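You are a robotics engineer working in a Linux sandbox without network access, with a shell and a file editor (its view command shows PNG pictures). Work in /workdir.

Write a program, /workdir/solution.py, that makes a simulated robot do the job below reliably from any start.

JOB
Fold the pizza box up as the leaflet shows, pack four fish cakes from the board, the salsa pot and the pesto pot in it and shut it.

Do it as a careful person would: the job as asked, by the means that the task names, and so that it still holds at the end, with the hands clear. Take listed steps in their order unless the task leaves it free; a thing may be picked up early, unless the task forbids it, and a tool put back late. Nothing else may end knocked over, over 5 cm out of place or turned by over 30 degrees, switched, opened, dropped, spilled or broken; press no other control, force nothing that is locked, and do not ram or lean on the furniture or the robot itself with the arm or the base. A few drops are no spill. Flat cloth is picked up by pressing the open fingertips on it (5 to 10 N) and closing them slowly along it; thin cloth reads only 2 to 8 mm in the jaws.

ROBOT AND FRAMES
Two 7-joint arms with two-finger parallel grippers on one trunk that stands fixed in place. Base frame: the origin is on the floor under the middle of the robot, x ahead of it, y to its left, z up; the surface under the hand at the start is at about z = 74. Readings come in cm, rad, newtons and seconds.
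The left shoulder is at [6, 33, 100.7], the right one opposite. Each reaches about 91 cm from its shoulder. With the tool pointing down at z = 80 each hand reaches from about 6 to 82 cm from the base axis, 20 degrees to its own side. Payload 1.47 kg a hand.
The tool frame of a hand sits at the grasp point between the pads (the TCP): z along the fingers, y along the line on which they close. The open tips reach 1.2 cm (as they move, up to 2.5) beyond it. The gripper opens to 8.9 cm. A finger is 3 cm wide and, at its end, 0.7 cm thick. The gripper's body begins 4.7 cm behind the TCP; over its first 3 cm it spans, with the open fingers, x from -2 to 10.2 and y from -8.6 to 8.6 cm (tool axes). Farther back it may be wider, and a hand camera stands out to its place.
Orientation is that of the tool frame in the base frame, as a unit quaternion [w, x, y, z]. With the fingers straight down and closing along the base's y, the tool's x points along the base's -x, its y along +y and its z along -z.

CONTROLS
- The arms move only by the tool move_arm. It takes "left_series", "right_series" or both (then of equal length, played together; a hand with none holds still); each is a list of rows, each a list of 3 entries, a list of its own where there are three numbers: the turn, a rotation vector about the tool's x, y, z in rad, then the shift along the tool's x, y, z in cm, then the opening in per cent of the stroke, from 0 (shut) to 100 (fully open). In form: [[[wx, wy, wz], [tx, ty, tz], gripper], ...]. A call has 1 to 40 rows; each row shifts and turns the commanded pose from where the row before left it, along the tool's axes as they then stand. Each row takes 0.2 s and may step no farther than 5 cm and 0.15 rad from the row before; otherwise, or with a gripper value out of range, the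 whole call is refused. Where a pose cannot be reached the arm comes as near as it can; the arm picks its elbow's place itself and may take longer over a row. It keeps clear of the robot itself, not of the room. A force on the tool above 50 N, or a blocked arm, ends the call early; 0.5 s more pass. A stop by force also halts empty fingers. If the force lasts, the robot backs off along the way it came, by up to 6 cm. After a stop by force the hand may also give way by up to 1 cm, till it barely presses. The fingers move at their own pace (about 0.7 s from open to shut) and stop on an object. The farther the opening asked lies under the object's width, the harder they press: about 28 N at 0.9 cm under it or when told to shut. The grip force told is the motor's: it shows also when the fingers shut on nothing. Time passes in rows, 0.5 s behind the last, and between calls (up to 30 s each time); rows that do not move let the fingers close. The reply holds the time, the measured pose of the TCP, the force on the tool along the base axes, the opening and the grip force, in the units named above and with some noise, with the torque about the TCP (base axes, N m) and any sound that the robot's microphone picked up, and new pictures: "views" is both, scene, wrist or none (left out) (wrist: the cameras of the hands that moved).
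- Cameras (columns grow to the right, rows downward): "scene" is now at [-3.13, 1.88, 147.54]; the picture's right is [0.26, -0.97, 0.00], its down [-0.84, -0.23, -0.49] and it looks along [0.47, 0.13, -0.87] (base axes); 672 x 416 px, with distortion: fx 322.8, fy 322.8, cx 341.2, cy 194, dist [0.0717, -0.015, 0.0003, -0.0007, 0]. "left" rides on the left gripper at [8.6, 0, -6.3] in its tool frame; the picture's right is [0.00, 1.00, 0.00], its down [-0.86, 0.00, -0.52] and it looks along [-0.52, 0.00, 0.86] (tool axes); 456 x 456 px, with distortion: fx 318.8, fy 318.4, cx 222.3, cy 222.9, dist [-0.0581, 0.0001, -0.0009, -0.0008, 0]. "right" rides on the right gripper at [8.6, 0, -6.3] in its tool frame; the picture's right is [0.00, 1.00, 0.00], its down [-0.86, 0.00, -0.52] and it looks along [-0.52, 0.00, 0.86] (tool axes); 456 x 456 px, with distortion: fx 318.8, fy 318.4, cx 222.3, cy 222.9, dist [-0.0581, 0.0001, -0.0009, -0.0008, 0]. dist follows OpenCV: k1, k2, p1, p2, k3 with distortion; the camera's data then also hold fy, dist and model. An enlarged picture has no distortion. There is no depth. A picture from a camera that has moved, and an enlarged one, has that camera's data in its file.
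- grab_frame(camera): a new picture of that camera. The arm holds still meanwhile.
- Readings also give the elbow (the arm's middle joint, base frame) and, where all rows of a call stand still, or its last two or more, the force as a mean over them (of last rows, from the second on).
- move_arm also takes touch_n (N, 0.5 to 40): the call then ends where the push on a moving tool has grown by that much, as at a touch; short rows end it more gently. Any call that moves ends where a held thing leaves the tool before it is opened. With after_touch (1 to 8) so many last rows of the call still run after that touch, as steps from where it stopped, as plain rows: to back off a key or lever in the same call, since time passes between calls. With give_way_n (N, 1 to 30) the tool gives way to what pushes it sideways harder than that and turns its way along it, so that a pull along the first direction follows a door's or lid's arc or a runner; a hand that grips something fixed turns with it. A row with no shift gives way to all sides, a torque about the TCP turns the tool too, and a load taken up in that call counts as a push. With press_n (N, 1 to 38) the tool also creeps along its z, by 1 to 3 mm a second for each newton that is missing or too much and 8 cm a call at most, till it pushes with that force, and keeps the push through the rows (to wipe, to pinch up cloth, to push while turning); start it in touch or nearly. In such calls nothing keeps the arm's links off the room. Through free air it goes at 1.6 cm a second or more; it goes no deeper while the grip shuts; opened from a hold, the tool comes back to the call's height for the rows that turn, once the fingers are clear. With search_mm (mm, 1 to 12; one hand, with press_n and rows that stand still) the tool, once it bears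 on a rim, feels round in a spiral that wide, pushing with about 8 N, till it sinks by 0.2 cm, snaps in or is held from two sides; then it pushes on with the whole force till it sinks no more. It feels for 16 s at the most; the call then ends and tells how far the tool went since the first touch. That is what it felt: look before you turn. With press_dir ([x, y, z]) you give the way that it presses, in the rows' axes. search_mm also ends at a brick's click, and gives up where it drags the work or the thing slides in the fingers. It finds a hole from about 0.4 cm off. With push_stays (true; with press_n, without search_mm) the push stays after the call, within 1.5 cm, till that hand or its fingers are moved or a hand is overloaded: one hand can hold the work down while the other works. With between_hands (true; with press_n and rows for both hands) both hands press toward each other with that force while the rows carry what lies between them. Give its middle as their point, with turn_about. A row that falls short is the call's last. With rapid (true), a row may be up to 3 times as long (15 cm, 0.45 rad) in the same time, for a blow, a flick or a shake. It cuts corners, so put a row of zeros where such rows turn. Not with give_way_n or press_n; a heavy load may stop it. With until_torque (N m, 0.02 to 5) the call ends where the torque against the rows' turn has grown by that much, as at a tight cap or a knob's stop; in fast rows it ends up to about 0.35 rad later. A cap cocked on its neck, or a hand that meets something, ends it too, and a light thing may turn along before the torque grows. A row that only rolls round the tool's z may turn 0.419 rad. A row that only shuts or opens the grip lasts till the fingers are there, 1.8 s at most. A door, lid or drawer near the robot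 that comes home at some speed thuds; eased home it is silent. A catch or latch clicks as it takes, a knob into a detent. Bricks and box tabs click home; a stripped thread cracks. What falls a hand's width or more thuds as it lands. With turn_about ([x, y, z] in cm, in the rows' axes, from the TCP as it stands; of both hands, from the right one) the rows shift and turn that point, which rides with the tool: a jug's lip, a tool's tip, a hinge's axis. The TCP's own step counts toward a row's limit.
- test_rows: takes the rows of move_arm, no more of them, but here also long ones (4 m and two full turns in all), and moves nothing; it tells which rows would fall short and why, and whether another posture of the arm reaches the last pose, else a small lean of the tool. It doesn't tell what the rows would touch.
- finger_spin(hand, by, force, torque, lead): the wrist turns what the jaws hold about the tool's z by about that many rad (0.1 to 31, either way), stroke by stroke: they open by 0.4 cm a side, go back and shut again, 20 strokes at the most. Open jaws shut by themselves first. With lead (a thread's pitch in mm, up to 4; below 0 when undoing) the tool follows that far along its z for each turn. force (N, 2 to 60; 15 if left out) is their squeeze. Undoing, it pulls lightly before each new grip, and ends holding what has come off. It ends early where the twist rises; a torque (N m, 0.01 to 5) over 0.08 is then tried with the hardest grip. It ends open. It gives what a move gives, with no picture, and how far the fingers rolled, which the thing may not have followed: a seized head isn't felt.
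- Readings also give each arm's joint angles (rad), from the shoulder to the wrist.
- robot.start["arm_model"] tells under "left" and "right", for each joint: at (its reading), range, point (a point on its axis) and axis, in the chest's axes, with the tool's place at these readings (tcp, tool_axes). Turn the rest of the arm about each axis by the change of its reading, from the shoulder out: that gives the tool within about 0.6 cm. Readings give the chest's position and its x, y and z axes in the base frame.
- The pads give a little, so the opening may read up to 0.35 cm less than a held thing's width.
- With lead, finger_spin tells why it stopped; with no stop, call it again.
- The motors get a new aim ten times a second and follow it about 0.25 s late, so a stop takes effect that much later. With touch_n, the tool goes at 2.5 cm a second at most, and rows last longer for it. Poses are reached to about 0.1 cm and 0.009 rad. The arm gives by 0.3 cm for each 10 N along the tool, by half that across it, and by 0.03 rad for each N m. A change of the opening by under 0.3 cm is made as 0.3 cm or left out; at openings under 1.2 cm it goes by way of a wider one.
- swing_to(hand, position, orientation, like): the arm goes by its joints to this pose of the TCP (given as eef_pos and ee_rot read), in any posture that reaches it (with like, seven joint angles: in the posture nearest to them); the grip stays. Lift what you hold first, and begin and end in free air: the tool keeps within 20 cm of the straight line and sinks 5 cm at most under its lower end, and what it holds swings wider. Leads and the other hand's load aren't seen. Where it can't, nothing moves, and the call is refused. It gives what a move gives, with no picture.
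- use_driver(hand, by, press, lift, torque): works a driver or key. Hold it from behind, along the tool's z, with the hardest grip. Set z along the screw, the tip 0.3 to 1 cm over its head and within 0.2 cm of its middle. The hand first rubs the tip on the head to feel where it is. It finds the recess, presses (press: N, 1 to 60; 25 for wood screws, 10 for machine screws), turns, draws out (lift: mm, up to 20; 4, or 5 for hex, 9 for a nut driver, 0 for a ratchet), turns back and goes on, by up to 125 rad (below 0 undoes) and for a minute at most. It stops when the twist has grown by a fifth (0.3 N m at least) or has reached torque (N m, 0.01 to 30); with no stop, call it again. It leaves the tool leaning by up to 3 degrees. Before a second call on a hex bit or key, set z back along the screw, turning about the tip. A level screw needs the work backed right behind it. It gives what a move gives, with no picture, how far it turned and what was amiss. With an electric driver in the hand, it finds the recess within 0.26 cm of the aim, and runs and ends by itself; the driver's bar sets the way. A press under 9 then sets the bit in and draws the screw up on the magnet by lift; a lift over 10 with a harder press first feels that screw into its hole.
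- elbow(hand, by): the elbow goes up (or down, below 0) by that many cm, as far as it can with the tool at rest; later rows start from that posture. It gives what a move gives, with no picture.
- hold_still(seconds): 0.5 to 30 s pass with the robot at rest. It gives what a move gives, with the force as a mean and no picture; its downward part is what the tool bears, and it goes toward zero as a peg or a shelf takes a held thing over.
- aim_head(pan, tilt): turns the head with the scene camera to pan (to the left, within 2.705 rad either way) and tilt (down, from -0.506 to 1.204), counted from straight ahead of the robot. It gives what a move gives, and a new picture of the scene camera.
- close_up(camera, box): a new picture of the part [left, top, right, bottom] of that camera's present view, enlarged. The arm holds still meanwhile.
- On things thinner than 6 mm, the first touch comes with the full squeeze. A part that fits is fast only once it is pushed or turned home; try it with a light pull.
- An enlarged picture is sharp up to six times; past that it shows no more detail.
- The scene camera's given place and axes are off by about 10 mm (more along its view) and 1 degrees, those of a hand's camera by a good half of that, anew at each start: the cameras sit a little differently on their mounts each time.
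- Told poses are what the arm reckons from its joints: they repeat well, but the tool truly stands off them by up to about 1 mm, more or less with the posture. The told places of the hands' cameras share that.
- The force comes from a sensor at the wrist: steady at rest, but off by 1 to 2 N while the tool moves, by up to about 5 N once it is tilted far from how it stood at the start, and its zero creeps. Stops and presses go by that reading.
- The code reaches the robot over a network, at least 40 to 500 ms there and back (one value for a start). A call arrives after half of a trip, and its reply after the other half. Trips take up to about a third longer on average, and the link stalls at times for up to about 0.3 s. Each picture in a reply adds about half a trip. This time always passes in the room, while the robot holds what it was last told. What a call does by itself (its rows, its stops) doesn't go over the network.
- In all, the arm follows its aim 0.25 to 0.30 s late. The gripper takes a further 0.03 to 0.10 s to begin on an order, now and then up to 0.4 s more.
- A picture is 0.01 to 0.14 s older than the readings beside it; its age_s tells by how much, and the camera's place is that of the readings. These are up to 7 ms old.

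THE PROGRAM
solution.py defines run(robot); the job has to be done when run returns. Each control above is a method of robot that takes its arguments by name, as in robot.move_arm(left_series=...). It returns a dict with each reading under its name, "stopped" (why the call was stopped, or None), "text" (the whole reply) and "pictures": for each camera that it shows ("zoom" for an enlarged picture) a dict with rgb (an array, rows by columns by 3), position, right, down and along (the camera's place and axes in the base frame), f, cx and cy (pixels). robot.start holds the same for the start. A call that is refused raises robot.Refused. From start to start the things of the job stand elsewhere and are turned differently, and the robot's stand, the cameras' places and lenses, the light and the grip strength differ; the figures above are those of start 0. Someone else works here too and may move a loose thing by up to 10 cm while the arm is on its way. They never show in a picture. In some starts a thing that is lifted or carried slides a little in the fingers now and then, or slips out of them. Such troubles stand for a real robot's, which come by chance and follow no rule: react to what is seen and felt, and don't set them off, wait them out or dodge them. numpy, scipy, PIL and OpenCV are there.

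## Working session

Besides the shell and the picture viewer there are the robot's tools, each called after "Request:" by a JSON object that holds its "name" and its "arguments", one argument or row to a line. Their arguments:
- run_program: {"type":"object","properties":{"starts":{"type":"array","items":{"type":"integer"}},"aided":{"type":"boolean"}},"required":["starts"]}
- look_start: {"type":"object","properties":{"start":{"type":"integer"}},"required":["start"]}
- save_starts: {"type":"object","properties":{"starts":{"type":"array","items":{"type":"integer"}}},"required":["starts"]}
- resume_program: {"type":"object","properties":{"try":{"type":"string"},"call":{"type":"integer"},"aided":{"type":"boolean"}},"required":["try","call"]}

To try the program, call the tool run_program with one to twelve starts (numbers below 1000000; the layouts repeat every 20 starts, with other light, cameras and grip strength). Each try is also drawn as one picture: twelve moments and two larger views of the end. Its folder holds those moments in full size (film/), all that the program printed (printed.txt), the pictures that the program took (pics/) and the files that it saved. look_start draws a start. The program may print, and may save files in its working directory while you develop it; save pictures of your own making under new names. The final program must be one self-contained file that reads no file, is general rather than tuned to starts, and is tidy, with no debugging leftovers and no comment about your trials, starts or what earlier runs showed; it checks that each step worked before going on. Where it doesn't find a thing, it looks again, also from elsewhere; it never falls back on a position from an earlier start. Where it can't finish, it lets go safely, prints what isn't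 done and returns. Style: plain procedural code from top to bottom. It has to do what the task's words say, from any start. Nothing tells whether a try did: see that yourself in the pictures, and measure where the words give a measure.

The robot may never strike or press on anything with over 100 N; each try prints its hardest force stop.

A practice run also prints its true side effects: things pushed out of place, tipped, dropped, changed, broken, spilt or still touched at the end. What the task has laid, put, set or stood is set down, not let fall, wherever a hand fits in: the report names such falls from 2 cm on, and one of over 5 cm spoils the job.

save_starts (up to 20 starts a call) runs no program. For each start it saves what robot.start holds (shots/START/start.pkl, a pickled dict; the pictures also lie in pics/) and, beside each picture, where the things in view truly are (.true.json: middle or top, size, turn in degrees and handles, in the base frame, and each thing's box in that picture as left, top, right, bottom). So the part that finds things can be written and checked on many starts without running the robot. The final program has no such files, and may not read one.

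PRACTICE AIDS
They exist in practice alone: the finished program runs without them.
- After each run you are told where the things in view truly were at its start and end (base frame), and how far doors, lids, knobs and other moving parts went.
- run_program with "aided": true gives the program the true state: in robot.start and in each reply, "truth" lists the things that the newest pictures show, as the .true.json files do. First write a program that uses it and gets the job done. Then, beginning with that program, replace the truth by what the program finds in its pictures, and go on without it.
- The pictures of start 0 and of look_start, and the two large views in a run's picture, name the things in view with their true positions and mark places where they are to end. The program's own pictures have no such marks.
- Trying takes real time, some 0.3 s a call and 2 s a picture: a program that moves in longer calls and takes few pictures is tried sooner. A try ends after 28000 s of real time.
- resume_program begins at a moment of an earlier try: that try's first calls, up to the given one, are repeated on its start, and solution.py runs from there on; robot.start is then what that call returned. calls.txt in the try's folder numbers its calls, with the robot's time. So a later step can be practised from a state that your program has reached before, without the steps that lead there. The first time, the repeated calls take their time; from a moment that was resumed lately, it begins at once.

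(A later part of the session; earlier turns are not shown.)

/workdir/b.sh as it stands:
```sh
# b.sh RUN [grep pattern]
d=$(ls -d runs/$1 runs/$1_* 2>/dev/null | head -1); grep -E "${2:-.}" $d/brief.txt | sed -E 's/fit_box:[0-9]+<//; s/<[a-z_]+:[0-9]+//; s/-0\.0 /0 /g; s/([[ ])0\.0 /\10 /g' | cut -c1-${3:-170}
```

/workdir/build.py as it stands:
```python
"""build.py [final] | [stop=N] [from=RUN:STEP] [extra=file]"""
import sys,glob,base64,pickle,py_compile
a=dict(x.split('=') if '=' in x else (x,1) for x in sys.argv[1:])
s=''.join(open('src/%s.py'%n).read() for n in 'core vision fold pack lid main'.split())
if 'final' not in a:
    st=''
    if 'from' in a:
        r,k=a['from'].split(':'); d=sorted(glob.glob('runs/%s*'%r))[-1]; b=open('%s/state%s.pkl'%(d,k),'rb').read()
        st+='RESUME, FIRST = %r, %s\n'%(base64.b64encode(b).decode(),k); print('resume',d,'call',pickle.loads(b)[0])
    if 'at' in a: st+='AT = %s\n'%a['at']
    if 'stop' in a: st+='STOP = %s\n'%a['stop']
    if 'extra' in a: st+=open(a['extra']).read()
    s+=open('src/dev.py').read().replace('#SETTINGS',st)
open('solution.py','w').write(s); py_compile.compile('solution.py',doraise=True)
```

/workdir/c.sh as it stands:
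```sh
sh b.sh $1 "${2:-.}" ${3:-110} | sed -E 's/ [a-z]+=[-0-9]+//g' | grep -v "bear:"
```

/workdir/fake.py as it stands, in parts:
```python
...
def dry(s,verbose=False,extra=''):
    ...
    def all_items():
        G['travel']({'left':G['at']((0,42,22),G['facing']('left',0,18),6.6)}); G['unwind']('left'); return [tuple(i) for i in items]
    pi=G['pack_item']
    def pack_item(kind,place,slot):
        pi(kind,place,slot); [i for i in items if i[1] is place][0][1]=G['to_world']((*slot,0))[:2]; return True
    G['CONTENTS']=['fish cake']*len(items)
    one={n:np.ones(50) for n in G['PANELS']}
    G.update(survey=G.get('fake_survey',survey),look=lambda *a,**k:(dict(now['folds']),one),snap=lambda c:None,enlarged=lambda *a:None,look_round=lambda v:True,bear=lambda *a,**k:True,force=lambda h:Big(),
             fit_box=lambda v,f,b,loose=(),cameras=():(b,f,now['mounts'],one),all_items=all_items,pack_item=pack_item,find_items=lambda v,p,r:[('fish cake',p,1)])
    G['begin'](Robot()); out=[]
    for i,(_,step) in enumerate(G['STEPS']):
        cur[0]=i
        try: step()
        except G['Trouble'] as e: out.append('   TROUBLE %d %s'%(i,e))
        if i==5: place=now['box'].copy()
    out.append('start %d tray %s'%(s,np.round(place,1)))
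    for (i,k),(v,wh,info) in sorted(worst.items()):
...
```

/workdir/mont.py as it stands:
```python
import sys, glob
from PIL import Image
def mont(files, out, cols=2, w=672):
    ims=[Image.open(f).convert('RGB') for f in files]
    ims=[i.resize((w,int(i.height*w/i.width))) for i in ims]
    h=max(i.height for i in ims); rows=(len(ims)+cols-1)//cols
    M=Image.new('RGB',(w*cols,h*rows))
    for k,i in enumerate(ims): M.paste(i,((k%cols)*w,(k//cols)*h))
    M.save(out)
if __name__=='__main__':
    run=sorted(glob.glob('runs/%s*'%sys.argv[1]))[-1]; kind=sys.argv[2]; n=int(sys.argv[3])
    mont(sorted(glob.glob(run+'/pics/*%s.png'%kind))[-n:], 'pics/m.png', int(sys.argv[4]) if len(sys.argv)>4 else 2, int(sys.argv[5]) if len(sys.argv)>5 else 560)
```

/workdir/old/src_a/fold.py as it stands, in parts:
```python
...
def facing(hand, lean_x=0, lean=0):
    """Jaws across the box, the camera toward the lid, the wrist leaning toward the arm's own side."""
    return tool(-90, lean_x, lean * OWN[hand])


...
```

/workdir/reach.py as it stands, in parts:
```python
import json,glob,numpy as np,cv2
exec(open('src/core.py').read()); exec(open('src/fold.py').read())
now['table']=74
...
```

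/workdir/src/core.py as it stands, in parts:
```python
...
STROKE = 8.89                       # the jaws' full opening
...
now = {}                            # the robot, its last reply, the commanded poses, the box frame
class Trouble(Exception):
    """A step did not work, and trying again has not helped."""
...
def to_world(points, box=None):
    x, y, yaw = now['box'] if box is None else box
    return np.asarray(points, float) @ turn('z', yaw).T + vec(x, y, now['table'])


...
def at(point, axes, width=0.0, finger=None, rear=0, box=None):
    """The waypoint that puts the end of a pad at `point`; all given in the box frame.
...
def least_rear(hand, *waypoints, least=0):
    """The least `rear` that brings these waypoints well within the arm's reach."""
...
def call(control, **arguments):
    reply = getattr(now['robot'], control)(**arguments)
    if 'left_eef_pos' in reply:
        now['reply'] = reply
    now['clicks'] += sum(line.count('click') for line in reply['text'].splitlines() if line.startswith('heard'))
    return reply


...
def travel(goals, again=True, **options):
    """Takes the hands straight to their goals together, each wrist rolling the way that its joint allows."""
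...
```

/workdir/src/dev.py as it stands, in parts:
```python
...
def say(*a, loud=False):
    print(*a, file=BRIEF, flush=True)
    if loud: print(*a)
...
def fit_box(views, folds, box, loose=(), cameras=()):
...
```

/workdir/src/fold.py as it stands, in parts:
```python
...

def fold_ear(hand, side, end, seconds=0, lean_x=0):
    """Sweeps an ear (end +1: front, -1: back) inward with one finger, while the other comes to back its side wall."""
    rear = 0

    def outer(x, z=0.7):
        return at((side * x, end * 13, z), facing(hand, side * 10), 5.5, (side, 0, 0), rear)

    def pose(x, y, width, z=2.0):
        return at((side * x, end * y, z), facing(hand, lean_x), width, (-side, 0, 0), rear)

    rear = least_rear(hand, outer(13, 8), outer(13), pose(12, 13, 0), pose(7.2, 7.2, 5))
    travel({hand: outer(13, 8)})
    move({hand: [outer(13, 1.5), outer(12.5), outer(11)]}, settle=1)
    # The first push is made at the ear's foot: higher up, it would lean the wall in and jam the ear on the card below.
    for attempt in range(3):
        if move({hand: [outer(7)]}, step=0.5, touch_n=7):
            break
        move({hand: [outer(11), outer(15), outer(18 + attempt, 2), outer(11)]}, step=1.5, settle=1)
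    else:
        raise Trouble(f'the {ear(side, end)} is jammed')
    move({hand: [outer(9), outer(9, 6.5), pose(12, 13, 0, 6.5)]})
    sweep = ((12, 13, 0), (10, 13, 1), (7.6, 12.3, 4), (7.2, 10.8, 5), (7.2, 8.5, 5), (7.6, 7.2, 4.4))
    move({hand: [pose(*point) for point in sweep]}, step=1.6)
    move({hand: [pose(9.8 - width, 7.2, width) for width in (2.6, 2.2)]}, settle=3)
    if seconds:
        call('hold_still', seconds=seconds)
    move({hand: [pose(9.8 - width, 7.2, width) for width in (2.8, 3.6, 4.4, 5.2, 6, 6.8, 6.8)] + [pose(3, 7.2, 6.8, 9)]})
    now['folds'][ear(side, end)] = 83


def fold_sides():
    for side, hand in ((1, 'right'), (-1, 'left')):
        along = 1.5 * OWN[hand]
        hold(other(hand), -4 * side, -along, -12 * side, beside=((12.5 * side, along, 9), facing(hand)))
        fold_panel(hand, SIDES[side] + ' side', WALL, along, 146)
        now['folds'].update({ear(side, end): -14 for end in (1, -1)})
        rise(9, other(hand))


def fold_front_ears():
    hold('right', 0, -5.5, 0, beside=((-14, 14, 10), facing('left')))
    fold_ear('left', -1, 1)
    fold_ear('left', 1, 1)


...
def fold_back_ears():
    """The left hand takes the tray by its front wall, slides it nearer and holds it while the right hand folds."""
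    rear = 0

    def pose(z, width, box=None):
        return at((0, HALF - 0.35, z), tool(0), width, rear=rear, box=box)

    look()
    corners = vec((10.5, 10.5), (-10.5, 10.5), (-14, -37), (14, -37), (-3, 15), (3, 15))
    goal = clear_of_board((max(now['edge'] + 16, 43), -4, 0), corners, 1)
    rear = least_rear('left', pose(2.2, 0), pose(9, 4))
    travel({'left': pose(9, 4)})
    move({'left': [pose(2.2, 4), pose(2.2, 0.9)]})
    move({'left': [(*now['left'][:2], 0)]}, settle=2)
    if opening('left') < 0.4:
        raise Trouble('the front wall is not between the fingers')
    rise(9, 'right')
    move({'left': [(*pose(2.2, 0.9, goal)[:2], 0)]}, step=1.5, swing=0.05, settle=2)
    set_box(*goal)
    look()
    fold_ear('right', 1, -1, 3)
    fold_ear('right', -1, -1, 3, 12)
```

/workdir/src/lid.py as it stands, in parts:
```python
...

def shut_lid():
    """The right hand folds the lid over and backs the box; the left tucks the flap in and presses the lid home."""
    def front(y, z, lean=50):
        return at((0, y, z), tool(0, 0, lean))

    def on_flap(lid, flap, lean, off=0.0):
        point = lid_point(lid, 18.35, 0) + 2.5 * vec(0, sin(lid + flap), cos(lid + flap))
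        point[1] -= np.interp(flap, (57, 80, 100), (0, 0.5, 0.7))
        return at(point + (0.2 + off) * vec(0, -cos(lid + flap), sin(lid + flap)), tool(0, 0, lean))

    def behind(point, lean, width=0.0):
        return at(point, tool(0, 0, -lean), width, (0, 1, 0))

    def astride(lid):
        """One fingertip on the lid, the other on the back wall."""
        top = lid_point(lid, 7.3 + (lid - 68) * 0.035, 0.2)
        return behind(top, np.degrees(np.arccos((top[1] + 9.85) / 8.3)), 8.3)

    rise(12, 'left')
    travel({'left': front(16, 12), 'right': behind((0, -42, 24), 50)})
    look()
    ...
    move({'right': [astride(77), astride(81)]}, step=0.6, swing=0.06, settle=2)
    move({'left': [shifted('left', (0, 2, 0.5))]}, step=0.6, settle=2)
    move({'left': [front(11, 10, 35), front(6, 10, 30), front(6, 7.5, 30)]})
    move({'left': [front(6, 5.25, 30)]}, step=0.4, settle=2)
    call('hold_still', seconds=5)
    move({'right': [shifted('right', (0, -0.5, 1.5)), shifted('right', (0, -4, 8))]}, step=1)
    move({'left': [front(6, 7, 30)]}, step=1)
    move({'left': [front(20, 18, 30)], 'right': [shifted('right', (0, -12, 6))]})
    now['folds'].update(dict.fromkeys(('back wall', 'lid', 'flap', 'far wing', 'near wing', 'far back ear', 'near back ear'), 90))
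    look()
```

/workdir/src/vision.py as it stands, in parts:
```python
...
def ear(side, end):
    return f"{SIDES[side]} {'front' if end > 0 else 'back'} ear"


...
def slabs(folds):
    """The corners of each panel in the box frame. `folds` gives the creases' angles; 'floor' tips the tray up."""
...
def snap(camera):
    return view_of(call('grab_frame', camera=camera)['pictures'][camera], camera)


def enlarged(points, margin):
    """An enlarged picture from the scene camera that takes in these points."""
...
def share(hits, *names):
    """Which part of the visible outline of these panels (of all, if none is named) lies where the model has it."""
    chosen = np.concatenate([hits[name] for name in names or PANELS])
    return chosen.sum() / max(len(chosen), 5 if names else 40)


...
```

```bash
cd /workdir && export OMP_NUM_THREADS=1; python3 - <<'E'
s=open('src/fold.py').read()
s=s.replace("def fold_ear(hand, side, end, seconds=0, lean_x=0):","def fold_ear(hand, side, end):")
s=s.replace('''    rear = 0

    def outer(x, z=0.7):''','''    rear, lean_x = 0, 12 if side < 0 and hand == 'right' else 0

    def outer(x, z=0.7):''')
s=s.replace('''    if seconds:
        call('hold_still', seconds=seconds)
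''','''    if end < 0:
        call('hold_still', seconds=3)
''')
s=s.replace('''def fold_sides():''','''def ears_out(hand, end):
    """The sides on which the hand's camera sees the ear of this end still standing out."""
    hover = (0, 11 * end, 14), facing(hand)
    travel({hand: at(*hover, STROKE, rear=least_rear(hand, at(*hover)))}, settle=2)
    names = [ear(side, end) for side in (-end, end)]
    hits = fit_box([snap(hand)], dict(now['folds'], **dict.fromkeys(names, 0)), now['box'], names)[3]
    return [side for side in (-end, end) if share(hits, ear(side, end)) > 0.5]


def fold_ears(hand, end):
    sides = (-end, end)
    for attempt in range(3):
        for side in sides:
            fold_ear(hand, side, end)
        sides = ears_out(hand, end)
        if not sides:
            return
    raise Trouble(f'the {ear(sides[0], end)} does not stay in')


def fold_sides():''')
s=s.replace('''    fold_ear('left', -1, 1)
    fold_ear('left', 1, 1)
''','''    fold_ears('left', 1)
''')
s=s.replace('''    fold_ear('right', 1, -1, 3)
    fold_ear('right', -1, -1, 3, 12)''','''    fold_ears('right', -1)''')
open('src/fold.py','w').write(s)
s=open('src/lid.py').read()
s=s.replace("def shut_lid():","def fold_lid_over():")
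old=s[s.index("    now['folds'].update(dict.fromkeys(('back wall', 'lid', 'flap'"):]
new='''

def shut_lid():
    shut = dict.fromkeys(now['folds'].keys() | {'lid'}, 90)
    for attempt in range(3):
        fold_lid_over()
        view = enlarged(to_world(np.concatenate(slabs(shut))), 8)
        _, angles, _, hits = fit_box([view], shut, now['box'], ['back wall', 'lid'])
        if share(hits) > 0.75 and angles['back wall'] + angles['lid'] > 175:
            return
        now['folds'].update({'back wall': 53, 'lid': 54})
    raise Trouble('the lid does not stay shut')
'''
s=s.replace(old,new)
open('src/lid.py','w').write(s)
s=open('fake.py').read()
s=s.replace("(b,f,now['mounts'],one),all","(b,f,now['mounts'],dict(one,**{n:np.zeros(5) for n in loose if 'ear' in n})),all")
open('fake.py','w').write(s)
E
python3 fake.py 0,4,14; grep "fit " runs/076_start15/brief.txt | tail -1
cat > x.py <<'E'
_fe = fold_ears
def fold_ears(hand, end):
    say('BEFORE', ears_out(hand, end), loud=True); _fe(hand, end)
E
python3 build.py extra=x.py
```

```text
start 0 tray [43. -4.  0.]
start 4 tray [ 51. -21.   0.]
   1 gap -2.9 Lwrist-Rfore press_down:681<fold_sides:852
   7 joint 1.4 left J7=-2.92 set_tray_down:1074<fold_wings_and_flap:1094
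   7 stretch -2.1 left fold_panel:790<fold_wings_and_flap:1087
   9 stretch -0.6 right fold_lid_over:1123<shut_lid:1149
start 14 tray [ 46.5 -16.5   0. ]
   1 gap -2.1 Lwrist-Rfore press_down:681<fold_sides:852
   fit 322 fit_box:1180<look:526 [41.7 -5.6 -0.1] share 0.93/120 box[-0.16 -0.03 0.12] fbe=90(0/0) nbe=90(0/0) nw=90(0/0) fw=90(0/0) f=90(0/0) bw=88(33/33) l=91(2/2)
```

Request:
{"name": "run_program", "arguments": {
  "starts": [1,4],
  "aided": true
}}

```text
start 1: the program ran to its end; ended at 265 s after 147 calls; force stops 0; side effects: none; picture: runs/077_start1/film.png
truly, at the start (base frame, cm): pizza box middle [47.9, -19.7, 74.1], turned -159.0 degrees; fish cake middle [48.1, 16.7, 76.2], turned -106.0 degrees; pizza box inside top [47.9, -19.9, 74.3], turned -159.0 degrees; fish cake middle [36.8, 12.7, 76.2], turned -156.0 degrees; fish cake middle [40.6, 20.4, 76.2], turned -56.0 degrees; fish cake middle [44.3, 9.0, 76.2], turned 154.0 degrees; salsa pot middle [52.1, 24.8, 76.5], turned -26.0 degrees; pesto pot middle [44.5, 28.5, 76.5], turned -6.0 degrees; pizza box front wall middle [43.6, -8.4, 74.1], turned to -0.0 degrees (shut 90.0, open 0.0); pizza box wall top middle [42.7, -5.9, 74.1], turned to -0.0 degrees (shut 90.0, open 0.0); pizza box inner wall middle [41.7, -3.4, 74.1], turned to 0.0 degrees (shut 90.0, open 0.0); pizza box right front ear middle [32.3, -12.5, 74.1], turned to -0.0 degrees (shut 90.0, open 0.0); pizza box left front ear middle [54.8, -4.0, 74.1], turned to -0.0 degrees (shut 90.0, open 0.0); pizza box right side middle [36.6, -24.0, 74.1], turned to 0.0 degrees (shut 90.0, open 0.0); pizza box left side middle [59.2, -15.5, 74.1], turned to 0.0 degrees (shut 90.0, open 0.0); board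 middle [44.4, 18.7, 74.6], turned -26.0 degrees
truly, at the end (base frame, cm): pizza box middle [38.2, -20.8, 74.2], turned -179.0 degrees; fish cake middle [48.1, 16.7, 76.2], turned -106.0 degrees; pizza box inside top [38.2, -21.0, 74.3], turned -179.0 degrees; fish cake middle [36.8, 12.7, 76.2], turned -156.0 degrees; fish cake middle [40.6, 20.4, 76.2], turned -56.0 degrees; fish cake middle [44.3, 9.0, 76.2], turned 154.0 degrees; salsa pot middle [52.1, 24.8, 76.5], turned -26.0 degrees; pesto pot middle [44.5, 28.5, 76.5], turned -6.0 degrees; pizza box back wall middle [38.4, -32.9, 74.2], turned to 0.0 degrees (shut 90.0, open 0.0); pizza box right back ear middle [28.1, -33.0, 76.5], turned to -11.8 degrees (shut 90.0, open 0.0); pizza box left back ear middle [48.8, -32.6, 76.5], turned to -13.3 degrees (shut 90.0, open 0.0); pizza box lid middle [38.7, -44.4, 74.1], turned to -0.0 degrees (shut 90.0, open 0.0); pizza box right lid wing middle [27.6, -45.0, 74.2], turned to 0.0 degrees (shut 90.0, open 0.0); pizza box left lid wing middle [49.7, -44.5, 74.2], turned to 0.0 degrees (shut 90.0, open 0.0); pizza box right side middle [28.4, -21.0, 76.6], turned to 86.5 degrees (shut 90.0, open 0.0); pizza box left side middle [48.0, -20.6, 76.6], turned to 87.2 degrees (shut 90.0, open 0.0)
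truly, parts that move: pizza box front wall turns from 90 (shut) to 0 (open) degrees: -0 at the start, -0 to -0 on the way, 0 at the end; pizza box wall top turns from 90 (shut) to 0 (open) degrees: -0 at the start, -0 to 0.2 on the way, 0.1 at the end; pizza box inner wall turns from 90 (shut) to 0 (open) degrees: 0 at the start, 0 to 0 on the way, -0 at the end; pizza box right front ear turns from 90 (shut) to 0 (open) degrees: -0 at the start, -27.9 to 150.5 on the way, 86.6 at the end; pizza box left front ear turns from 90 (shut) to 0 (open) degrees: -0 at the start, -32.5 to 150.8 on the way, 87.2 at the end; pizza box right side turns from 90 (shut) to 0 (open) degrees: 0 at the start, 0 to 146.4 on the way, 86.5 at the end; pizza box left side turns from 90 (shut) to 0 (open) degrees: 0 at the start, 0 to 147.9 on the way, 87.2 at the end; pizza box right lid wing turns from 90 (shut) to 0 (open) degrees: 0 at the start, 0 to 0 on the way, 0 at the end
BEFORE [-1, 1]
FAILED at 144 fold_front_ears box[0.02 -0.24 0.10] lbe=-13 lfe=87 ls=87 rbe=-12 rfe=87 rs=86
Stopped: the near front ear does not stay in. Not done: fold the front ears in; fold the front wall up; roll the inner wall into its slots; fold the back ears in; fold the back wall up; fold the wings and the flap in; pack the box; shut the box
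t265 147 lbe=-13 lfe=87 ls=87 rbe=-12 rfe=87 rs=86

start 4: the program ran to its end; ended at 278 s after 133 calls; force stops 0; side effects: none; picture: runs/077_start4/film.png
truly, at the start (base frame, cm): pizza box middle [50.4, -31.0, 74.1], turned -177.0 degrees; fish cake middle [55.0, 1.9, 76.2], turned -167.0 degrees; pizza box inside top [50.4, -31.2, 74.3], turned -177.0 degrees; fish cake middle [61.7, -3.2, 76.2], turned 143.0 degrees; fish cake middle [60.2, 8.7, 76.2], turned -67.0 degrees; fish cake middle [66.9, 3.6, 76.2], turned -117.0 degrees; salsa pot middle [72.4, 10.8, 76.5], turned -37.0 degrees; pesto pot middle [65.7, 15.8, 76.5], turned -17.0 degrees; pizza box back wall middle [51.0, -43.1, 74.1], turned to -0.0 degrees (shut 90.0, open 0.0); pizza box right side middle [38.3, -31.7, 74.1], turned to 0.0 degrees (shut 90.0, open 0.0); pizza box left side middle [62.4, -30.3, 74.1], turned to 0.0 degrees (shut 90.0, open 0.0); pizza box front wall middle [49.7, -18.9, 74.1], turned to -0.0 degrees (shut 90.0, open 0.0); pizza box right back ear middle [39.0, -43.7, 74.1], turned to 0.0 degrees (shut 90.0, open 0.0); pizza box wall top middle [49.6, -16.2, 74.1], turned to -0.0 degrees (shut 90.0, open 0.0); pizza box left back ear middle [63.1, -42.4, 74.1], turned to 0.0 degrees (shut 90.0, open 0.0); pizza box right front ear middle [37.7, -19.4, 74.1], turned to -0.0 degrees (shut 90.0, open 0.0)
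truly, at the end (base frame, cm): pizza box middle [51.8, -31.4, 74.1], turned -179.0 degrees; fish cake middle [55.0, 1.9, 76.2], turned -167.0 degrees; pizza box inside top [51.8, -31.6, 74.3], turned -179.0 degrees; fish cake middle [61.7, -3.2, 76.2], turned 143.0 degrees; fish cake middle [60.2, 8.7, 76.2], turned -67.0 degrees; fish cake middle [66.9, 3.6, 76.2], turned -117.0 degrees; salsa pot middle [72.4, 10.8, 76.5], turned -37.0 degrees; pesto pot middle [65.7, 15.8, 76.5], turned -17.0 degrees; pizza box back wall middle [52.1, -43.5, 74.1], turned to -0.0 degrees (shut 90.0, open 0.0); pizza box right back ear middle [41.9, -43.6, 76.5], turned to -6.5 degrees (shut 90.0, open 0.0); pizza box left back ear middle [62.4, -43.1, 76.5], turned to -11.8 degrees (shut 90.0, open 0.0); pizza box lid middle [52.3, -55.0, 74.1], turned to -0.0 degrees (shut 90.0, open 0.0); pizza box right lid wing middle [41.3, -55.6, 74.2], turned to 0.0 degrees (shut 90.0, open 0.0); pizza box left lid wing middle [63.4, -55.1, 74.2], turned to 0.0 degrees (shut 90.0, open 0.0); pizza box right side middle [42.0, -31.6, 76.6], turned to 84.7 degrees (shut 90.0, open 0.0); pizza box left side middle [61.6, -31.2, 76.6], turned to 86.9 degrees (shut 90.0, open 0.0)
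truly, parts that move: pizza box back wall turns from 90 (shut) to 0 (open) degrees: -0 at the start, -0 to -0 on the way, -0 at the end; pizza box right side turns from 90 (shut) to 0 (open) degrees: 0 at the start, 0 to 143.2 on the way, 84.7 at the end; pizza box left side turns from 90 (shut) to 0 (open) degrees: 0 at the start, 0 to 146.7 on the way, 86.9 at the end; pizza box front wall turns from 90 (shut) to 0 (open) degrees: -0 at the start, -0 to 0.1 on the way, 0 at the end; pizza box right back ear turns from 90 (shut) to 0 (open) degrees: 0 at the start, -19.7 to 0 on the way, -6.5 at the end; pizza box wall top turns from 90 (shut) to 0 (open) degrees: -0 at the start, -0 to 0.1 on the way, 0 at the end; pizza box left back ear turns from 90 (shut) to 0 (open) degrees: 0 at the start, -27.9 to 0 on the way, -11.8 at the end; pizza box right front ear turns from 90 (shut) to 0 (open) degrees: -0 at the start, -19.8 to 150.9 on the way, 85.3 at the end
BEFORE [-1, 1]
FAILED at 130 fold_front_ears box[-0.04 -0.23 0.25] lbe=-12 lfe=85 ls=87 rbe=-6 rfe=85 rs=85
Stopped: the near front ear does not stay in. Not done: fold the front ears in; fold the front wall up; roll the inner wall into its slots; fold the back ears in; fold the back wall up; fold the wings and the flap in; pack the box; shut the box
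t278 133 lbe=-12 lfe=85 ls=87 rbe=-6 rfe=85 rs=85
```

```bash
cd /workdir && grep "ears_out" runs/077_start1/brief.txt | grep fit | cut -c1-200; grep -h "unwind" runs/077_start*/brief.txt | cut -c1-160; grep -A12 swing_to runs/077_start1/log.txt | grep -E "swing|joint angles" | cut -c1-260; python3 -c "
import mont,glob
f=sorted(glob.glob('runs/077_start1/fit*.jpg'))[-4:-2]+sorted(glob.glob('runs/077_start4/fit*.jpg'))[-4:-2]
mont.mont(f,'pics/m.png',4,380)"
```

```text
   fit 96 fit_box:1246<ears_out:834 [38.4 -20.5 0.7] share 0.99/96 box[0.12 -0.26 0.26] nfe=-12(16/16) ffe=-13(17/17)
   fit 112 fit_box:1246<ears_out:834 [38.4 -20.5 0.8] share 1.00/72 box[0.12 -0.26 0.21] nfe=88(3/3) ffe=87(3/3)
   fit 128 fit_box:1246<ears_out:834 [38.4 -20.6 1.0] share 1.00/71 box[0.07 -0.25 0.02] nfe=90(3/3) ffe=91(3/3)
   fit 144 fit_box:1246<ears_out:834 [38.4 -20.5 1.0] share 1.00/71 box[0.07 -0.25 0.02] nfe=92(3/3) ffe=92(3/3)
2 t9 unwind:279<survey:647 L[36.0 46.0 24.8] F[-0.1 0.0 0.2] w8.9 g0.0 R[36.0 -51.9 24.9] F[0.3 0.2 0.1] w8.9 g0.1 
2 t9 unwind:279<survey:647 L[36.1 46.0 24.8] F[0.3 0.0 -0.2] w8.9 g0.1 R[36.0 -52.0 24.8] F[-0.2 0.3 0.1] w8.9 g0.1 
# 2 swing_to {'hand': 'left', 'position': [36.0, 46.0, 100.0], 'like': [-0.4089078289509254, 0.3, 0.0, 2.398, 0.0, 1.2, -1.447], 'orientation': [-4.791541900735899e-21, -0.7071067811865475, 0.7071067811865477, -5.977406903867916e-21]} {}
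left_joint angles: [-0.384, -0.513, -0.021, 2.424, -0.01, 1.23, -1.969]
```

View /workdir/pics/m.png

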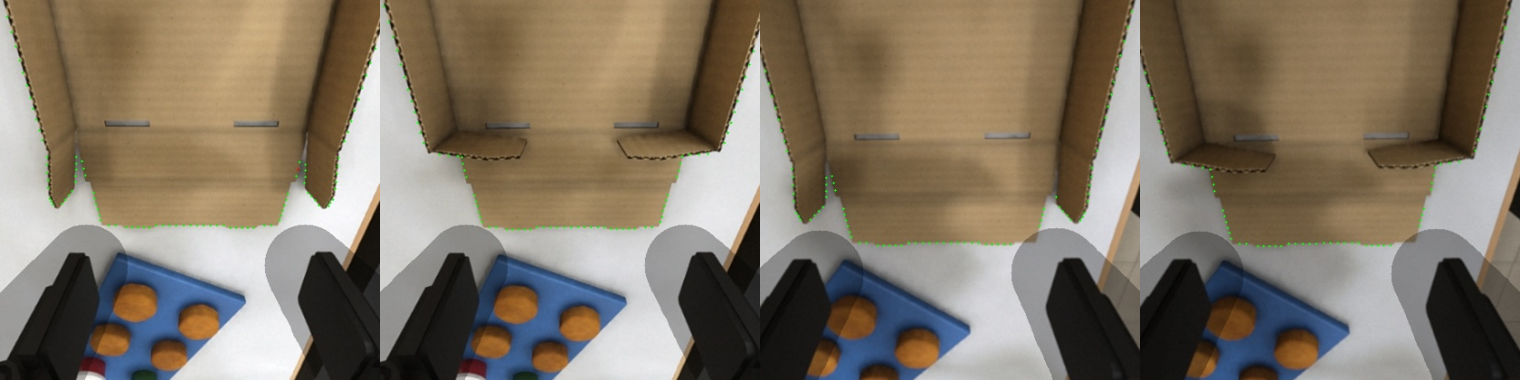

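```bash
cd /workdir && python3 - <<'E'
s=open('src/fold.py').read()
s=s.replace("""    hits = fit_box([snap(hand)], dict(now['folds'], **dict.fromkeys(names, 0)), now['box'], names)[3]
    return [side for side in (-end, end) if share(hits, ear(side, end)) > 0.5]
""","""    _, angles, _, hits = fit_box([snap(hand)], dict(now['folds'], **dict.fromkeys(names, 0)), now['box'], names)
    return [side for side, name in zip((-end, end), names) if angles[name] < 60 and share(hits, name) > 0.5]
""")
open('src/fold.py','w').write(s)
E
python3 build.py
```

```text
(no output)
```

Request:
{"name": "run_program", "arguments": {
  "starts": [1,4,6,8],
  "aided": true
}}

```text
start 1: the program ran to its end; ended at 229 s after 133 calls; force stops 1, the hardest at 50 N; side effects: none; picture: runs/078_start1/film.png
truly, at the start (base frame, cm): pizza box middle [47.9, -19.7, 74.1], turned -159.0 degrees; fish cake middle [48.1, 16.7, 76.2], turned -106.0 degrees; pizza box inside top [47.9, -19.9, 74.3], turned -159.0 degrees; fish cake middle [36.8, 12.7, 76.2], turned -156.0 degrees; fish cake middle [40.6, 20.4, 76.2], turned -56.0 degrees; fish cake middle [44.3, 9.0, 76.2], turned 154.0 degrees; salsa pot middle [52.1, 24.8, 76.5], turned -26.0 degrees; pesto pot middle [44.5, 28.5, 76.5], turned -6.0 degrees; pizza box front wall middle [43.6, -8.4, 74.1], turned to -0.0 degrees (shut 90.0, open 0.0); pizza box wall top middle [42.7, -5.9, 74.1], turned to -0.0 degrees (shut 90.0, open 0.0); pizza box inner wall middle [41.7, -3.4, 74.1], turned to 0.0 degrees (shut 90.0, open 0.0); pizza box right front ear middle [32.3, -12.5, 74.1], turned to -0.0 degrees (shut 90.0, open 0.0); pizza box left front ear middle [54.8, -4.0, 74.1], turned to -0.0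 degrees (shut 90.0, open 0.0); pizza box right side middle [36.6, -24.0, 74.1], turned to 0.0 degrees (shut 90.0, open 0.0); pizza box left side middle [59.2, -15.5, 74.1], turned to 0.0 degrees (shut 90.0, open 0.0); board middle [44.4, 18.7, 74.6], turned -26.0 degrees
truly, at the end (base frame, cm): pizza box middle [37.3, -19.5, 74.2], turned -180.0 degrees; fish cake middle [48.1, 16.7, 76.2], turned -106.0 degrees; pizza box inside top [37.3, -19.7, 74.3], turned -180.0 degrees; fish cake middle [36.8, 12.7, 76.2], turned -156.0 degrees; fish cake middle [40.6, 20.4, 76.2], turned -56.0 degrees; fish cake middle [44.3, 9.0, 76.2], turned 154.0 degrees; salsa pot middle [52.1, 24.8, 76.5], turned -26.0 degrees; pesto pot middle [44.5, 28.5, 76.5], turned -6.0 degrees; pizza box back wall middle [37.4, -31.6, 74.1], turned to -0.0 degrees (shut 90.0, open 0.0); pizza box left back ear middle [47.7, -31.5, 76.5], turned to -11.9 degrees (shut 90.0, open 0.0); pizza box right back ear middle [27.0, -31.5, 76.5], turned to -11.2 degrees (shut 90.0, open 0.0); pizza box lid middle [37.4, -43.1, 74.1], turned to 0.0 degrees (shut 90.0, open 0.0); pizza box left side middle [47.1, -19.5, 76.6], turned to 86.8 degrees (shut 90.0, open 0.0); pizza box right side middle [27.5, -19.5, 76.6], turned to 86.2 degrees (shut 90.0, open 0.0); pizza box inner wall middle [37.3, -2.0, 74.2], turned to -1.4 degrees (shut 90.0, open 0.0); pizza box wall top middle [37.3, -4.7, 74.2], turned to 1.4 degrees (shut 90.0, open 0.0)
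truly, parts that move: pizza box front wall turns from 90 (shut) to 0 (open) degrees: -0 at the start, -0 to 0.2 on the way, 0.2 at the end; pizza box wall top turns from 90 (shut) to 0 (open) degrees: -0 at the start, -0 to 1.4 on the way, 1.4 at the end; pizza box inner wall turns from 90 (shut) to 0 (open) degrees: 0 at the start, -1.5 to 0 on the way, -1.4 at the end; pizza box right front ear turns from 90 (shut) to 0 (open) degrees: -0 at the start, -27 to 150.2 on the way, 81.8 at the end; pizza box left front ear turns from 90 (shut) to 0 (open) degrees: -0 at the start, -28 to 150.1 on the way, 82.2 at the end; pizza box right side turns from 90 (shut) to 0 (open) degrees: 0 at the start, 0 to 145.8 on the way, 86.2 at the end; pizza box left side turns from 90 (shut) to 0 (open) degrees: 0 at the start, 0 to 146.8 on the way, 86.8 at the end; pizza box right lid wing turns from 90 (shut) to 0 (open) degrees: 0 at the start, 0 to 0 on the way, 0 at the end
  ! 130 fold_panel:771<fold_front_wall:866 stopped in row 9 (right hand): the force on the tool passed its limit at 50 N (the readings are from after the stop); the commanded pose is now the me
FAILED at 130 fold_front_wall box[0.08 -0.28 -0.06] lbe=-12 lfe=82 ls=87 rbe=-11 rfe=82 rs=86
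Stopped: stopped in row 9 (right hand): the force on the tool passed its limit at 50 N (the readings are from after the stop); the commanded pose is now the measured one. Not done: fold the front wall up; roll the inner wall into its slots; fold the back ears in; fold the back wall up; fold the wings and the flap in; pack the box; shut the box
t229 133 lbe=-12 lfe=82 ls=87 rbe=-11 rfe=82 rs=86

start 4: the program ran to its end; ended at 406 s after 192 calls; force stops 0; side effects: none; picture: runs/078_start4/film.png
truly, at the start (base frame, cm): pizza box middle [50.4, -31.0, 74.1], turned -177.0 degrees; fish cake middle [55.0, 1.9, 76.2], turned -167.0 degrees; pizza box inside top [50.4, -31.2, 74.3], turned -177.0 degrees; fish cake middle [61.7, -3.2, 76.2], turned 143.0 degrees; fish cake middle [60.2, 8.7, 76.2], turned -67.0 degrees; fish cake middle [66.9, 3.6, 76.2], turned -117.0 degrees; salsa pot middle [72.4, 10.8, 76.5], turned -37.0 degrees; pesto pot middle [65.7, 15.8, 76.5], turned -17.0 degrees; pizza box back wall middle [51.0, -43.1, 74.1], turned to -0.0 degrees (shut 90.0, open 0.0); pizza box right side middle [38.3, -31.7, 74.1], turned to 0.0 degrees (shut 90.0, open 0.0); pizza box left side middle [62.4, -30.3, 74.1], turned to 0.0 degrees (shut 90.0, open 0.0); pizza box front wall middle [49.7, -18.9, 74.1], turned to -0.0 degrees (shut 90.0, open 0.0); pizza box right back ear middle [39.0, -43.7, 74.1], turned to 0.0 degrees (shut 90.0, open 0.0); pizza box wall top middle [49.6, -16.2, 74.1], turned to -0.0 degrees (shut 90.0, open 0.0); pizza box left back ear middle [63.1, -42.4, 74.1], turned to 0.0 degrees (shut 90.0, open 0.0); pizza box right front ear middle [37.7, -19.4, 74.1], turned to -0.0 degrees (shut 90.0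, open 0.0)
truly, at the end (base frame, cm): pizza box middle [51.1, -20.9, 74.2], turned 180.0 degrees; fish cake middle [55.0, 1.9, 76.2], turned -167.0 degrees; pizza box inside top [51.1, -21.1, 74.3], turned 180.0 degrees; fish cake middle [61.7, -3.2, 76.2], turned 143.0 degrees; fish cake middle [60.2, 8.7, 76.2], turned -67.0 degrees; fish cake middle [66.9, 3.6, 76.2], turned -117.0 degrees; salsa pot middle [72.4, 10.8, 76.5], turned -37.0 degrees; pesto pot middle [65.7, 15.8, 76.5], turned -17.0 degrees; pizza box wall top middle [51.1, -11.5, 79.0], turned to 82.0 degrees (shut 90.0, open 0.0); pizza box front wall middle [51.1, -11.2, 76.6], turned to 89.5 degrees (shut 90.0, open 0.0); pizza box inner wall middle [51.1, -11.9, 76.7], turned to 97.1 degrees (shut 90.0, open 0.0); pizza box right front ear middle [44.5, -11.5, 76.5], turned to 89.6 degrees (shut 90.0, open 0.0); pizza box left front ear middle [57.9, -11.6, 76.6], turned to 89.6 degrees (shut 90.0, open 0.0); board middle [63.7, 6.3, 74.6], turned -37.0 degrees; pizza box right side middle [41.5, -20.8, 76.6], turned to 91.6 degrees (shut 90.0, open 0.0); pizza box left side middle [60.8, -20.9, 76.6], turned to 89.1 degrees (shut 90.0, open 0.0)
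truly, parts that move: pizza box back wall turns from 90 (shut) to 0 (open) degrees: -0 at the start, -0.1 to 0.2 on the way, 0 at the end; pizza box right side turns from 90 (shut) to 0 (open) degrees: 0 at the start, 0 to 142.5 on the way, 91.6 at the end; pizza box left side turns from 90 (shut) to 0 (open) degrees: 0 at the start, 0 to 147.4 on the way, 89.1 at the end; pizza box front wall turns from 90 (shut) to 0 (open) degrees: -0 at the start, -0 to 90.5 on the way, 89.5 at the end; pizza box right back ear turns from 90 (shut) to 0 (open) degrees: 0 at the start, -17.8 to 159.4 on the way, 95.1 at the end; pizza box wall top turns from 90 (shut) to 0 (open) degrees: -0 at the start, -0 to 97.8 on the way, 82 at the end; pizza box left back ear turns from 90 (shut) to 0 (open) degrees: 0 at the start, -30.4 to 152.6 on the way, 88.8 at the end; pizza box right front ear turns from 90 (shut) to 0 (open) degrees: -0 at the start, -17.8 to 150.8 on the way, 89.6 at the end
FAILED at 189 fold_back_ears box[0.00 -0.12 0.17] fw=90 iw=99 lbe=89 lfe=90 ls=89 rbe=95 rfe=90 rs=92 wt=82
Stopped: the near back ear does not stay in. Not done: fold the back ears in; fold the back wall up; fold the wings and the flap in; pack the box; shut the box
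t406 192 fw=90 iw=97 lbe=89 lfe=90 ls=89 rbe=95 rfe=90 rs=92 wt=82

start 6: the program ran to its end; ended at 412 s after 207 calls; force stops 0; side effects: none; picture: runs/078_start6/film.png
truly, at the start (base frame, cm): pizza box middle [39.8, -21.0, 74.1], turned -176.0 degrees; fish cake middle [44.7, 11.0, 76.2], turned -121.0 degrees; pizza box inside top [39.8, -21.2, 74.3], turned -176.0 degrees; fish cake middle [53.0, 12.3, 76.2], turned -171.0 degrees; fish cake middle [51.6, 20.8, 76.2], turned -71.0 degrees; fish cake middle [43.3, 19.5, 76.2], turned -21.0 degrees; salsa pot middle [50.2, 29.7, 76.5], turned 9.0 degrees; pesto pot middle [41.9, 28.4, 76.5], turned 29.0 degrees; pizza box front wall middle [38.9, -9.0, 74.1], turned to -0.0 degrees (shut 90.0, open 0.0); pizza box left front ear middle [50.9, -8.0, 74.1], turned to -0.0 degrees (shut 90.0, open 0.0); pizza box wall top middle [38.7, -6.3, 74.1], turned to -0.0 degrees (shut 90.0, open 0.0); pizza box left side middle [51.8, -20.2, 74.1], turned to 0.0 degrees (shut 90.0, open 0.0); pizza box inner wall middle [38.5, -3.6, 74.1], turned to 0.0 degrees (shut 90.0, open 0.0); pizza box right front ear middle [26.9, -9.7, 74.1], turned to -0.0 degrees (shut 90.0, open 0.0); pizza box right side middle [27.7, -21.9, 74.1], turned to 0.0 degrees (shut 90.0, open 0.0); pizza box back wall middle [40.6, -33.1, 74.1], turned to -0.0 degrees (shut 90.0, open 0.0)
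truly, at the end (base frame, cm): pizza box middle [43.0, -10.5, 74.2], turned -180.0 degrees; fish cake middle [44.7, 11.0, 76.2], turned -121.0 degrees; pizza box inside top [43.0, -10.7, 74.3], turned -180.0 degrees; fish cake middle [53.0, 12.3, 76.2], turned -171.0 degrees; fish cake middle [51.6, 20.8, 76.2], turned -71.0 degrees; fish cake middle [43.3, 19.5, 76.2], turned -21.0 degrees; salsa pot middle [50.2, 29.7, 76.5], turned 9.0 degrees; pesto pot middle [41.9, 28.4, 76.5], turned 29.0 degrees; pizza box wall top middle [43.0, -1.1, 79.0], turned to 81.7 degrees (shut 90.0, open 0.0); pizza box front wall middle [43.0, -0.8, 76.6], turned to 89.5 degrees (shut 90.0, open 0.0); pizza box inner wall middle [43.0, -1.5, 76.7], turned to 97.3 degrees (shut 90.0, open 0.0); pizza box right front ear middle [36.3, -1.2, 76.5], turned to 89.6 degrees (shut 90.0, open 0.0); pizza box left front ear middle [49.8, -1.1, 76.6], turned to 89.6 degrees (shut 90.0, open 0.0); board middle [47.4, 20.4, 74.6], turned 9.0 degrees; pizza box right side middle [33.5, -10.5, 76.6], turned to 91.6 degrees (shut 90.0, open 0.0); pizza box left side middle [52.7, -10.5, 76.6], turned to 89.2 degrees (shut 90.0, open 0.0)
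truly, parts that move: pizza box front wall turns from 90 (shut) to 0 (open) degrees: -0 at the start, -0 to 90.8 on the way, 89.5 at the end; pizza box left front ear turns from 90 (shut) to 0 (open) degrees: -0 at the start, -38.8 to 152.6 on the way, 89.6 at the end; pizza box wall top turns from 90 (shut) to 0 (open) degrees: -0 at the start, -0 to 98.2 on the way, 81.7 at the end; pizza box left side turns from 90 (shut) to 0 (open) degrees: 0 at the start, 0 to 149.3 on the way, 89.2 at the end; pizza box inner wall turns from 90 (shut) to 0 (open) degrees: 0 at the start, -4.1 to 109.1 on the way, 97.3 at the end; pizza box right front ear turns from 90 (shut) to 0 (open) degrees: -0 at the start, -23.4 to 152.6 on the way, 89.6 at the end; pizza box right side turns from 90 (shut) to 0 (open) degrees: 0 at the start, 0 to 144.5 on the way, 91.6 at the end; pizza box back wall turns from 90 (shut) to 0 (open) degrees: -0 at the start, -0.1 to 0.1 on the way, -0.1 at the end
FAILED at 204 fold_back_ears box[-0.09 -0.01 -0.30] fw=90 iw=99 lbe=90 lfe=90 ls=89 rbe=94 rfe=90 rs=92 wt=82
Stopped: the far back ear does not stay in. Not done: fold the back ears in; fold the back wall up; fold the wings and the flap in; pack the box; shut the box
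t412 207 fw=90 iw=97 lbe=90 lfe=90 ls=89 rbe=94 rfe=90 rs=92 wt=82

start 8: the program ran to its end; ended at 325 s after 185 calls; force stops 0; side effects: none; picture: runs/078_start8/film.png
truly, at the start (base frame, cm): pizza box middle [42.4, -19.0, 74.1], turned -158.0 degrees; fish cake middle [60.5, 20.9, 76.2], turned -66.0 degrees; pizza box inside top [42.5, -19.2, 74.3], turned -158.0 degrees; fish cake middle [54.5, 10.5, 76.2], turned -116.0 degrees; fish cake middle [52.4, 18.8, 76.2], turned -16.0 degrees; fish cake middle [62.6, 12.6, 76.2], turned -166.0 degrees; salsa pot middle [58.3, 29.6, 76.5], turned 14.0 degrees; pesto pot middle [50.2, 27.6, 76.5], turned 34.0 degrees; pizza box front wall middle [38.0, -7.8, 74.1], turned to -0.0 degrees (shut 90.0, open 0.0); pizza box left side middle [53.6, -14.5, 74.1], turned to 0.0 degrees (shut 90.0, open 0.0); pizza box wall top middle [37.0, -5.2, 74.1], turned to -0.0 degrees (shut 90.0, open 0.0); pizza box left front ear middle [49.1, -3.2, 74.1], turned to -0.0 degrees (shut 90.0, open 0.0); pizza box inner wall middle [36.0, -2.7, 74.1], turned to 0.0 degrees (shut 90.0, open 0.0); pizza box right side middle [31.2, -23.4, 74.1], turned to 0.0 degrees (shut 90.0, open 0.0); pizza box back wall middle [46.9, -30.2, 74.1], turned to -0.0 degrees (shut 90.0, open 0.0); pizza box right front ear middle [26.7, -12.1, 74.1], turned to -0.0 degrees (shut 90.0, open 0.0)
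truly, at the end (base frame, cm): pizza box middle [43.1, -8.6, 74.2], turned -180.0 degrees; fish cake middle [60.5, 20.9, 76.2], turned -66.0 degrees; pizza box inside top [43.1, -8.8, 74.3], turned -180.0 degrees; fish cake middle [54.5, 10.5, 76.2], turned -116.0 degrees; fish cake middle [52.4, 18.8, 76.2], turned -16.0 degrees; fish cake middle [62.6, 12.6, 76.2], turned -166.0 degrees; salsa pot middle [58.3, 29.6, 76.5], turned 14.0 degrees; pesto pot middle [50.2, 27.6, 76.5], turned 34.0 degrees; pizza box wall top middle [43.1, 0.8, 79.0], turned to 81.9 degrees (shut 90.0, open 0.0); pizza box front wall middle [43.1, 1.1, 76.6], turned to 89.5 degrees (shut 90.0, open 0.0); pizza box inner wall middle [43.1, 0.4, 76.7], turned to 97.2 degrees (shut 90.0, open 0.0); pizza box right front ear middle [36.4, 0.7, 76.5], turned to 89.6 degrees (shut 90.0, open 0.0); pizza box left front ear middle [49.9, 0.8, 76.6], turned to 89.6 degrees (shut 90.0, open 0.0); board middle [56.4, 20.1, 74.6], turned 14.0 degrees; pizza box right side middle [33.5, -8.6, 76.6], turned to 91.6 degrees (shut 90.0, open 0.0); pizza box left side middle [52.8, -8.6, 76.6], turned to 89.0 degrees (shut 90.0, open 0.0)
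truly, parts that move: pizza box front wall turns from 90 (shut) to 0 (open) degrees: -0 at the start, -0 to 90.5 on the way, 89.5 at the end; pizza box left side turns from 90 (shut) to 0 (open) degrees: 0 at the start, 0 to 146.7 on the way, 89 at the end; pizza box wall top turns from 90 (shut) to 0 (open) degrees: -0 at the start, -0 to 97.6 on the way, 81.9 at the end; pizza box left front ear turns from 90 (shut) to 0 (open) degrees: -0 at the start, -27.9 to 153.7 on the way, 89.6 at the end; pizza box inner wall turns from 90 (shut) to 0 (open) degrees: 0 at the start, -2.2 to 109.1 on the way, 97.2 at the end; pizza box right side turns from 90 (shut) to 0 (open) degrees: 0 at the start, 0 to 146.2 on the way, 91.6 at the end; pizza box back wall turns from 90 (shut) to 0 (open) degrees: -0 at the start, -0.1 to 0.1 on the way, 0 at the end; pizza box right front ear turns from 90 (shut) to 0 (open) degrees: -0 at the start, -27.9 to 151.1 on the way, 89.6 at the end
FAILED at 182 fold_back_ears box[0.00 -0.00 -0.09] fw=90 iw=99 lbe=88 lfe=90 ls=89 rbe=96 rfe=90 rs=92 wt=82
Stopped: the far back ear does not stay in. Not done: fold the back ears in; fold the back wall up; fold the wings and the flap in; pack the box; shut the box
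t325 185 fw=90 iw=97 lbe=88 lfe=90 ls=89 rbe=96 rfe=90 rs=92 wt=82
```

```bash
cd /workdir && grep -h "ears_out" runs/078_start[468]/brief.txt | grep fit | cut -c35-200; sh c.sh 078_start1 "^12[2-9] |^130 " 130; python3 -c "
import mont,glob
f=[sorted(glob.glob('runs/078_start%d/fit*.jpg'%s))[-3] for s in (4,6,8)]
mont.mont(f,'pics/m.png',3,400)"
```

```text
4 [52.2 -31.4 0.8] share 1.00/68 box[0.08 -0.22 0.16] nfe=89(3/3) ffe=85(3/3)
34 [51.2 -20.8 -0.3] share 0.87/70 box[-0.06 -0.13 0.30] fbe=43(10/10) nbe=43(8/8)
34 [51.2 -20.8 -0.4] share 0.67/78 box[-0.10 -0.11 0.42] fbe=0(0/17) nbe=42(11/11)
34 [51.2 -20.8 -0.4] share 0.66/80 box[-0.12 -0.09 0.44] fbe=-0(0/18) nbe=42(11/11)
4 [37.9 -18.8 -0.1] share 1.00/63 box[0.04 -0.04 0.12] nfe=87(3/3) ffe=89(3/3)
34 [43.1 -10.4 0.0] share 0.87/71 box[-0.02 -0.07 -0.05] fbe=45(7/7) nbe=45(10/10)
34 [43.1 -10.4 0.1] share 0.88/72 box[-0.03 -0.08 -0.07] fbe=45(8/8) nbe=45(11/11)
34 [43.1 -10.4 0.0] share 0.87/71 box[-0.12 -0.09 -0.04] fbe=45(7/7) nbe=45(10/10)
4 [42.0 -17.7 -0.0] share 1.00/65 box[0.15 -0.00 0.04] nfe=85(3/3) ffe=87(3/3)
34 [43.1 -8.7 -0.3] share 0.76/72 box[-0.03 0.07 0.30] fbe=-0(0/14) nbe=57(7/7)
34 [43.2 -8.7 -0.3] share 0.72/74 box[-0.06 0.06 0.28] fbe=0(0/18) nbe=56(7/7)
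34 [43.1 -8.6 -0.2] share 0.94/66 box[-0.02 0.00 0.19] fbe=-18(6/6) nbe=47(9/9)
123 t213 fold_panel:771 L[0 11.8 6.9] F[-0.2 -0.2 0.0] w8.9 g0.0 
124 t215 fold_panel:774 L[0 15.9 1.8] F[-0.2 -0.1 0.0] w8.9 g0.1 
125 t217 fold_panel:761 L[0 16.0 0.4] F[-1.2 -0.4 2.4] w8.9 g0.9 
127 t220 fold_panel:763 L[0.2 15.0 0.3] F[-1.9 12.2 8.7] w8.9 g1.3 
130 t225 fold_panel:771 L[0.4 12.8 5.6] F[-0.2 -0.6 0.6] w8.8 g0.1 
```

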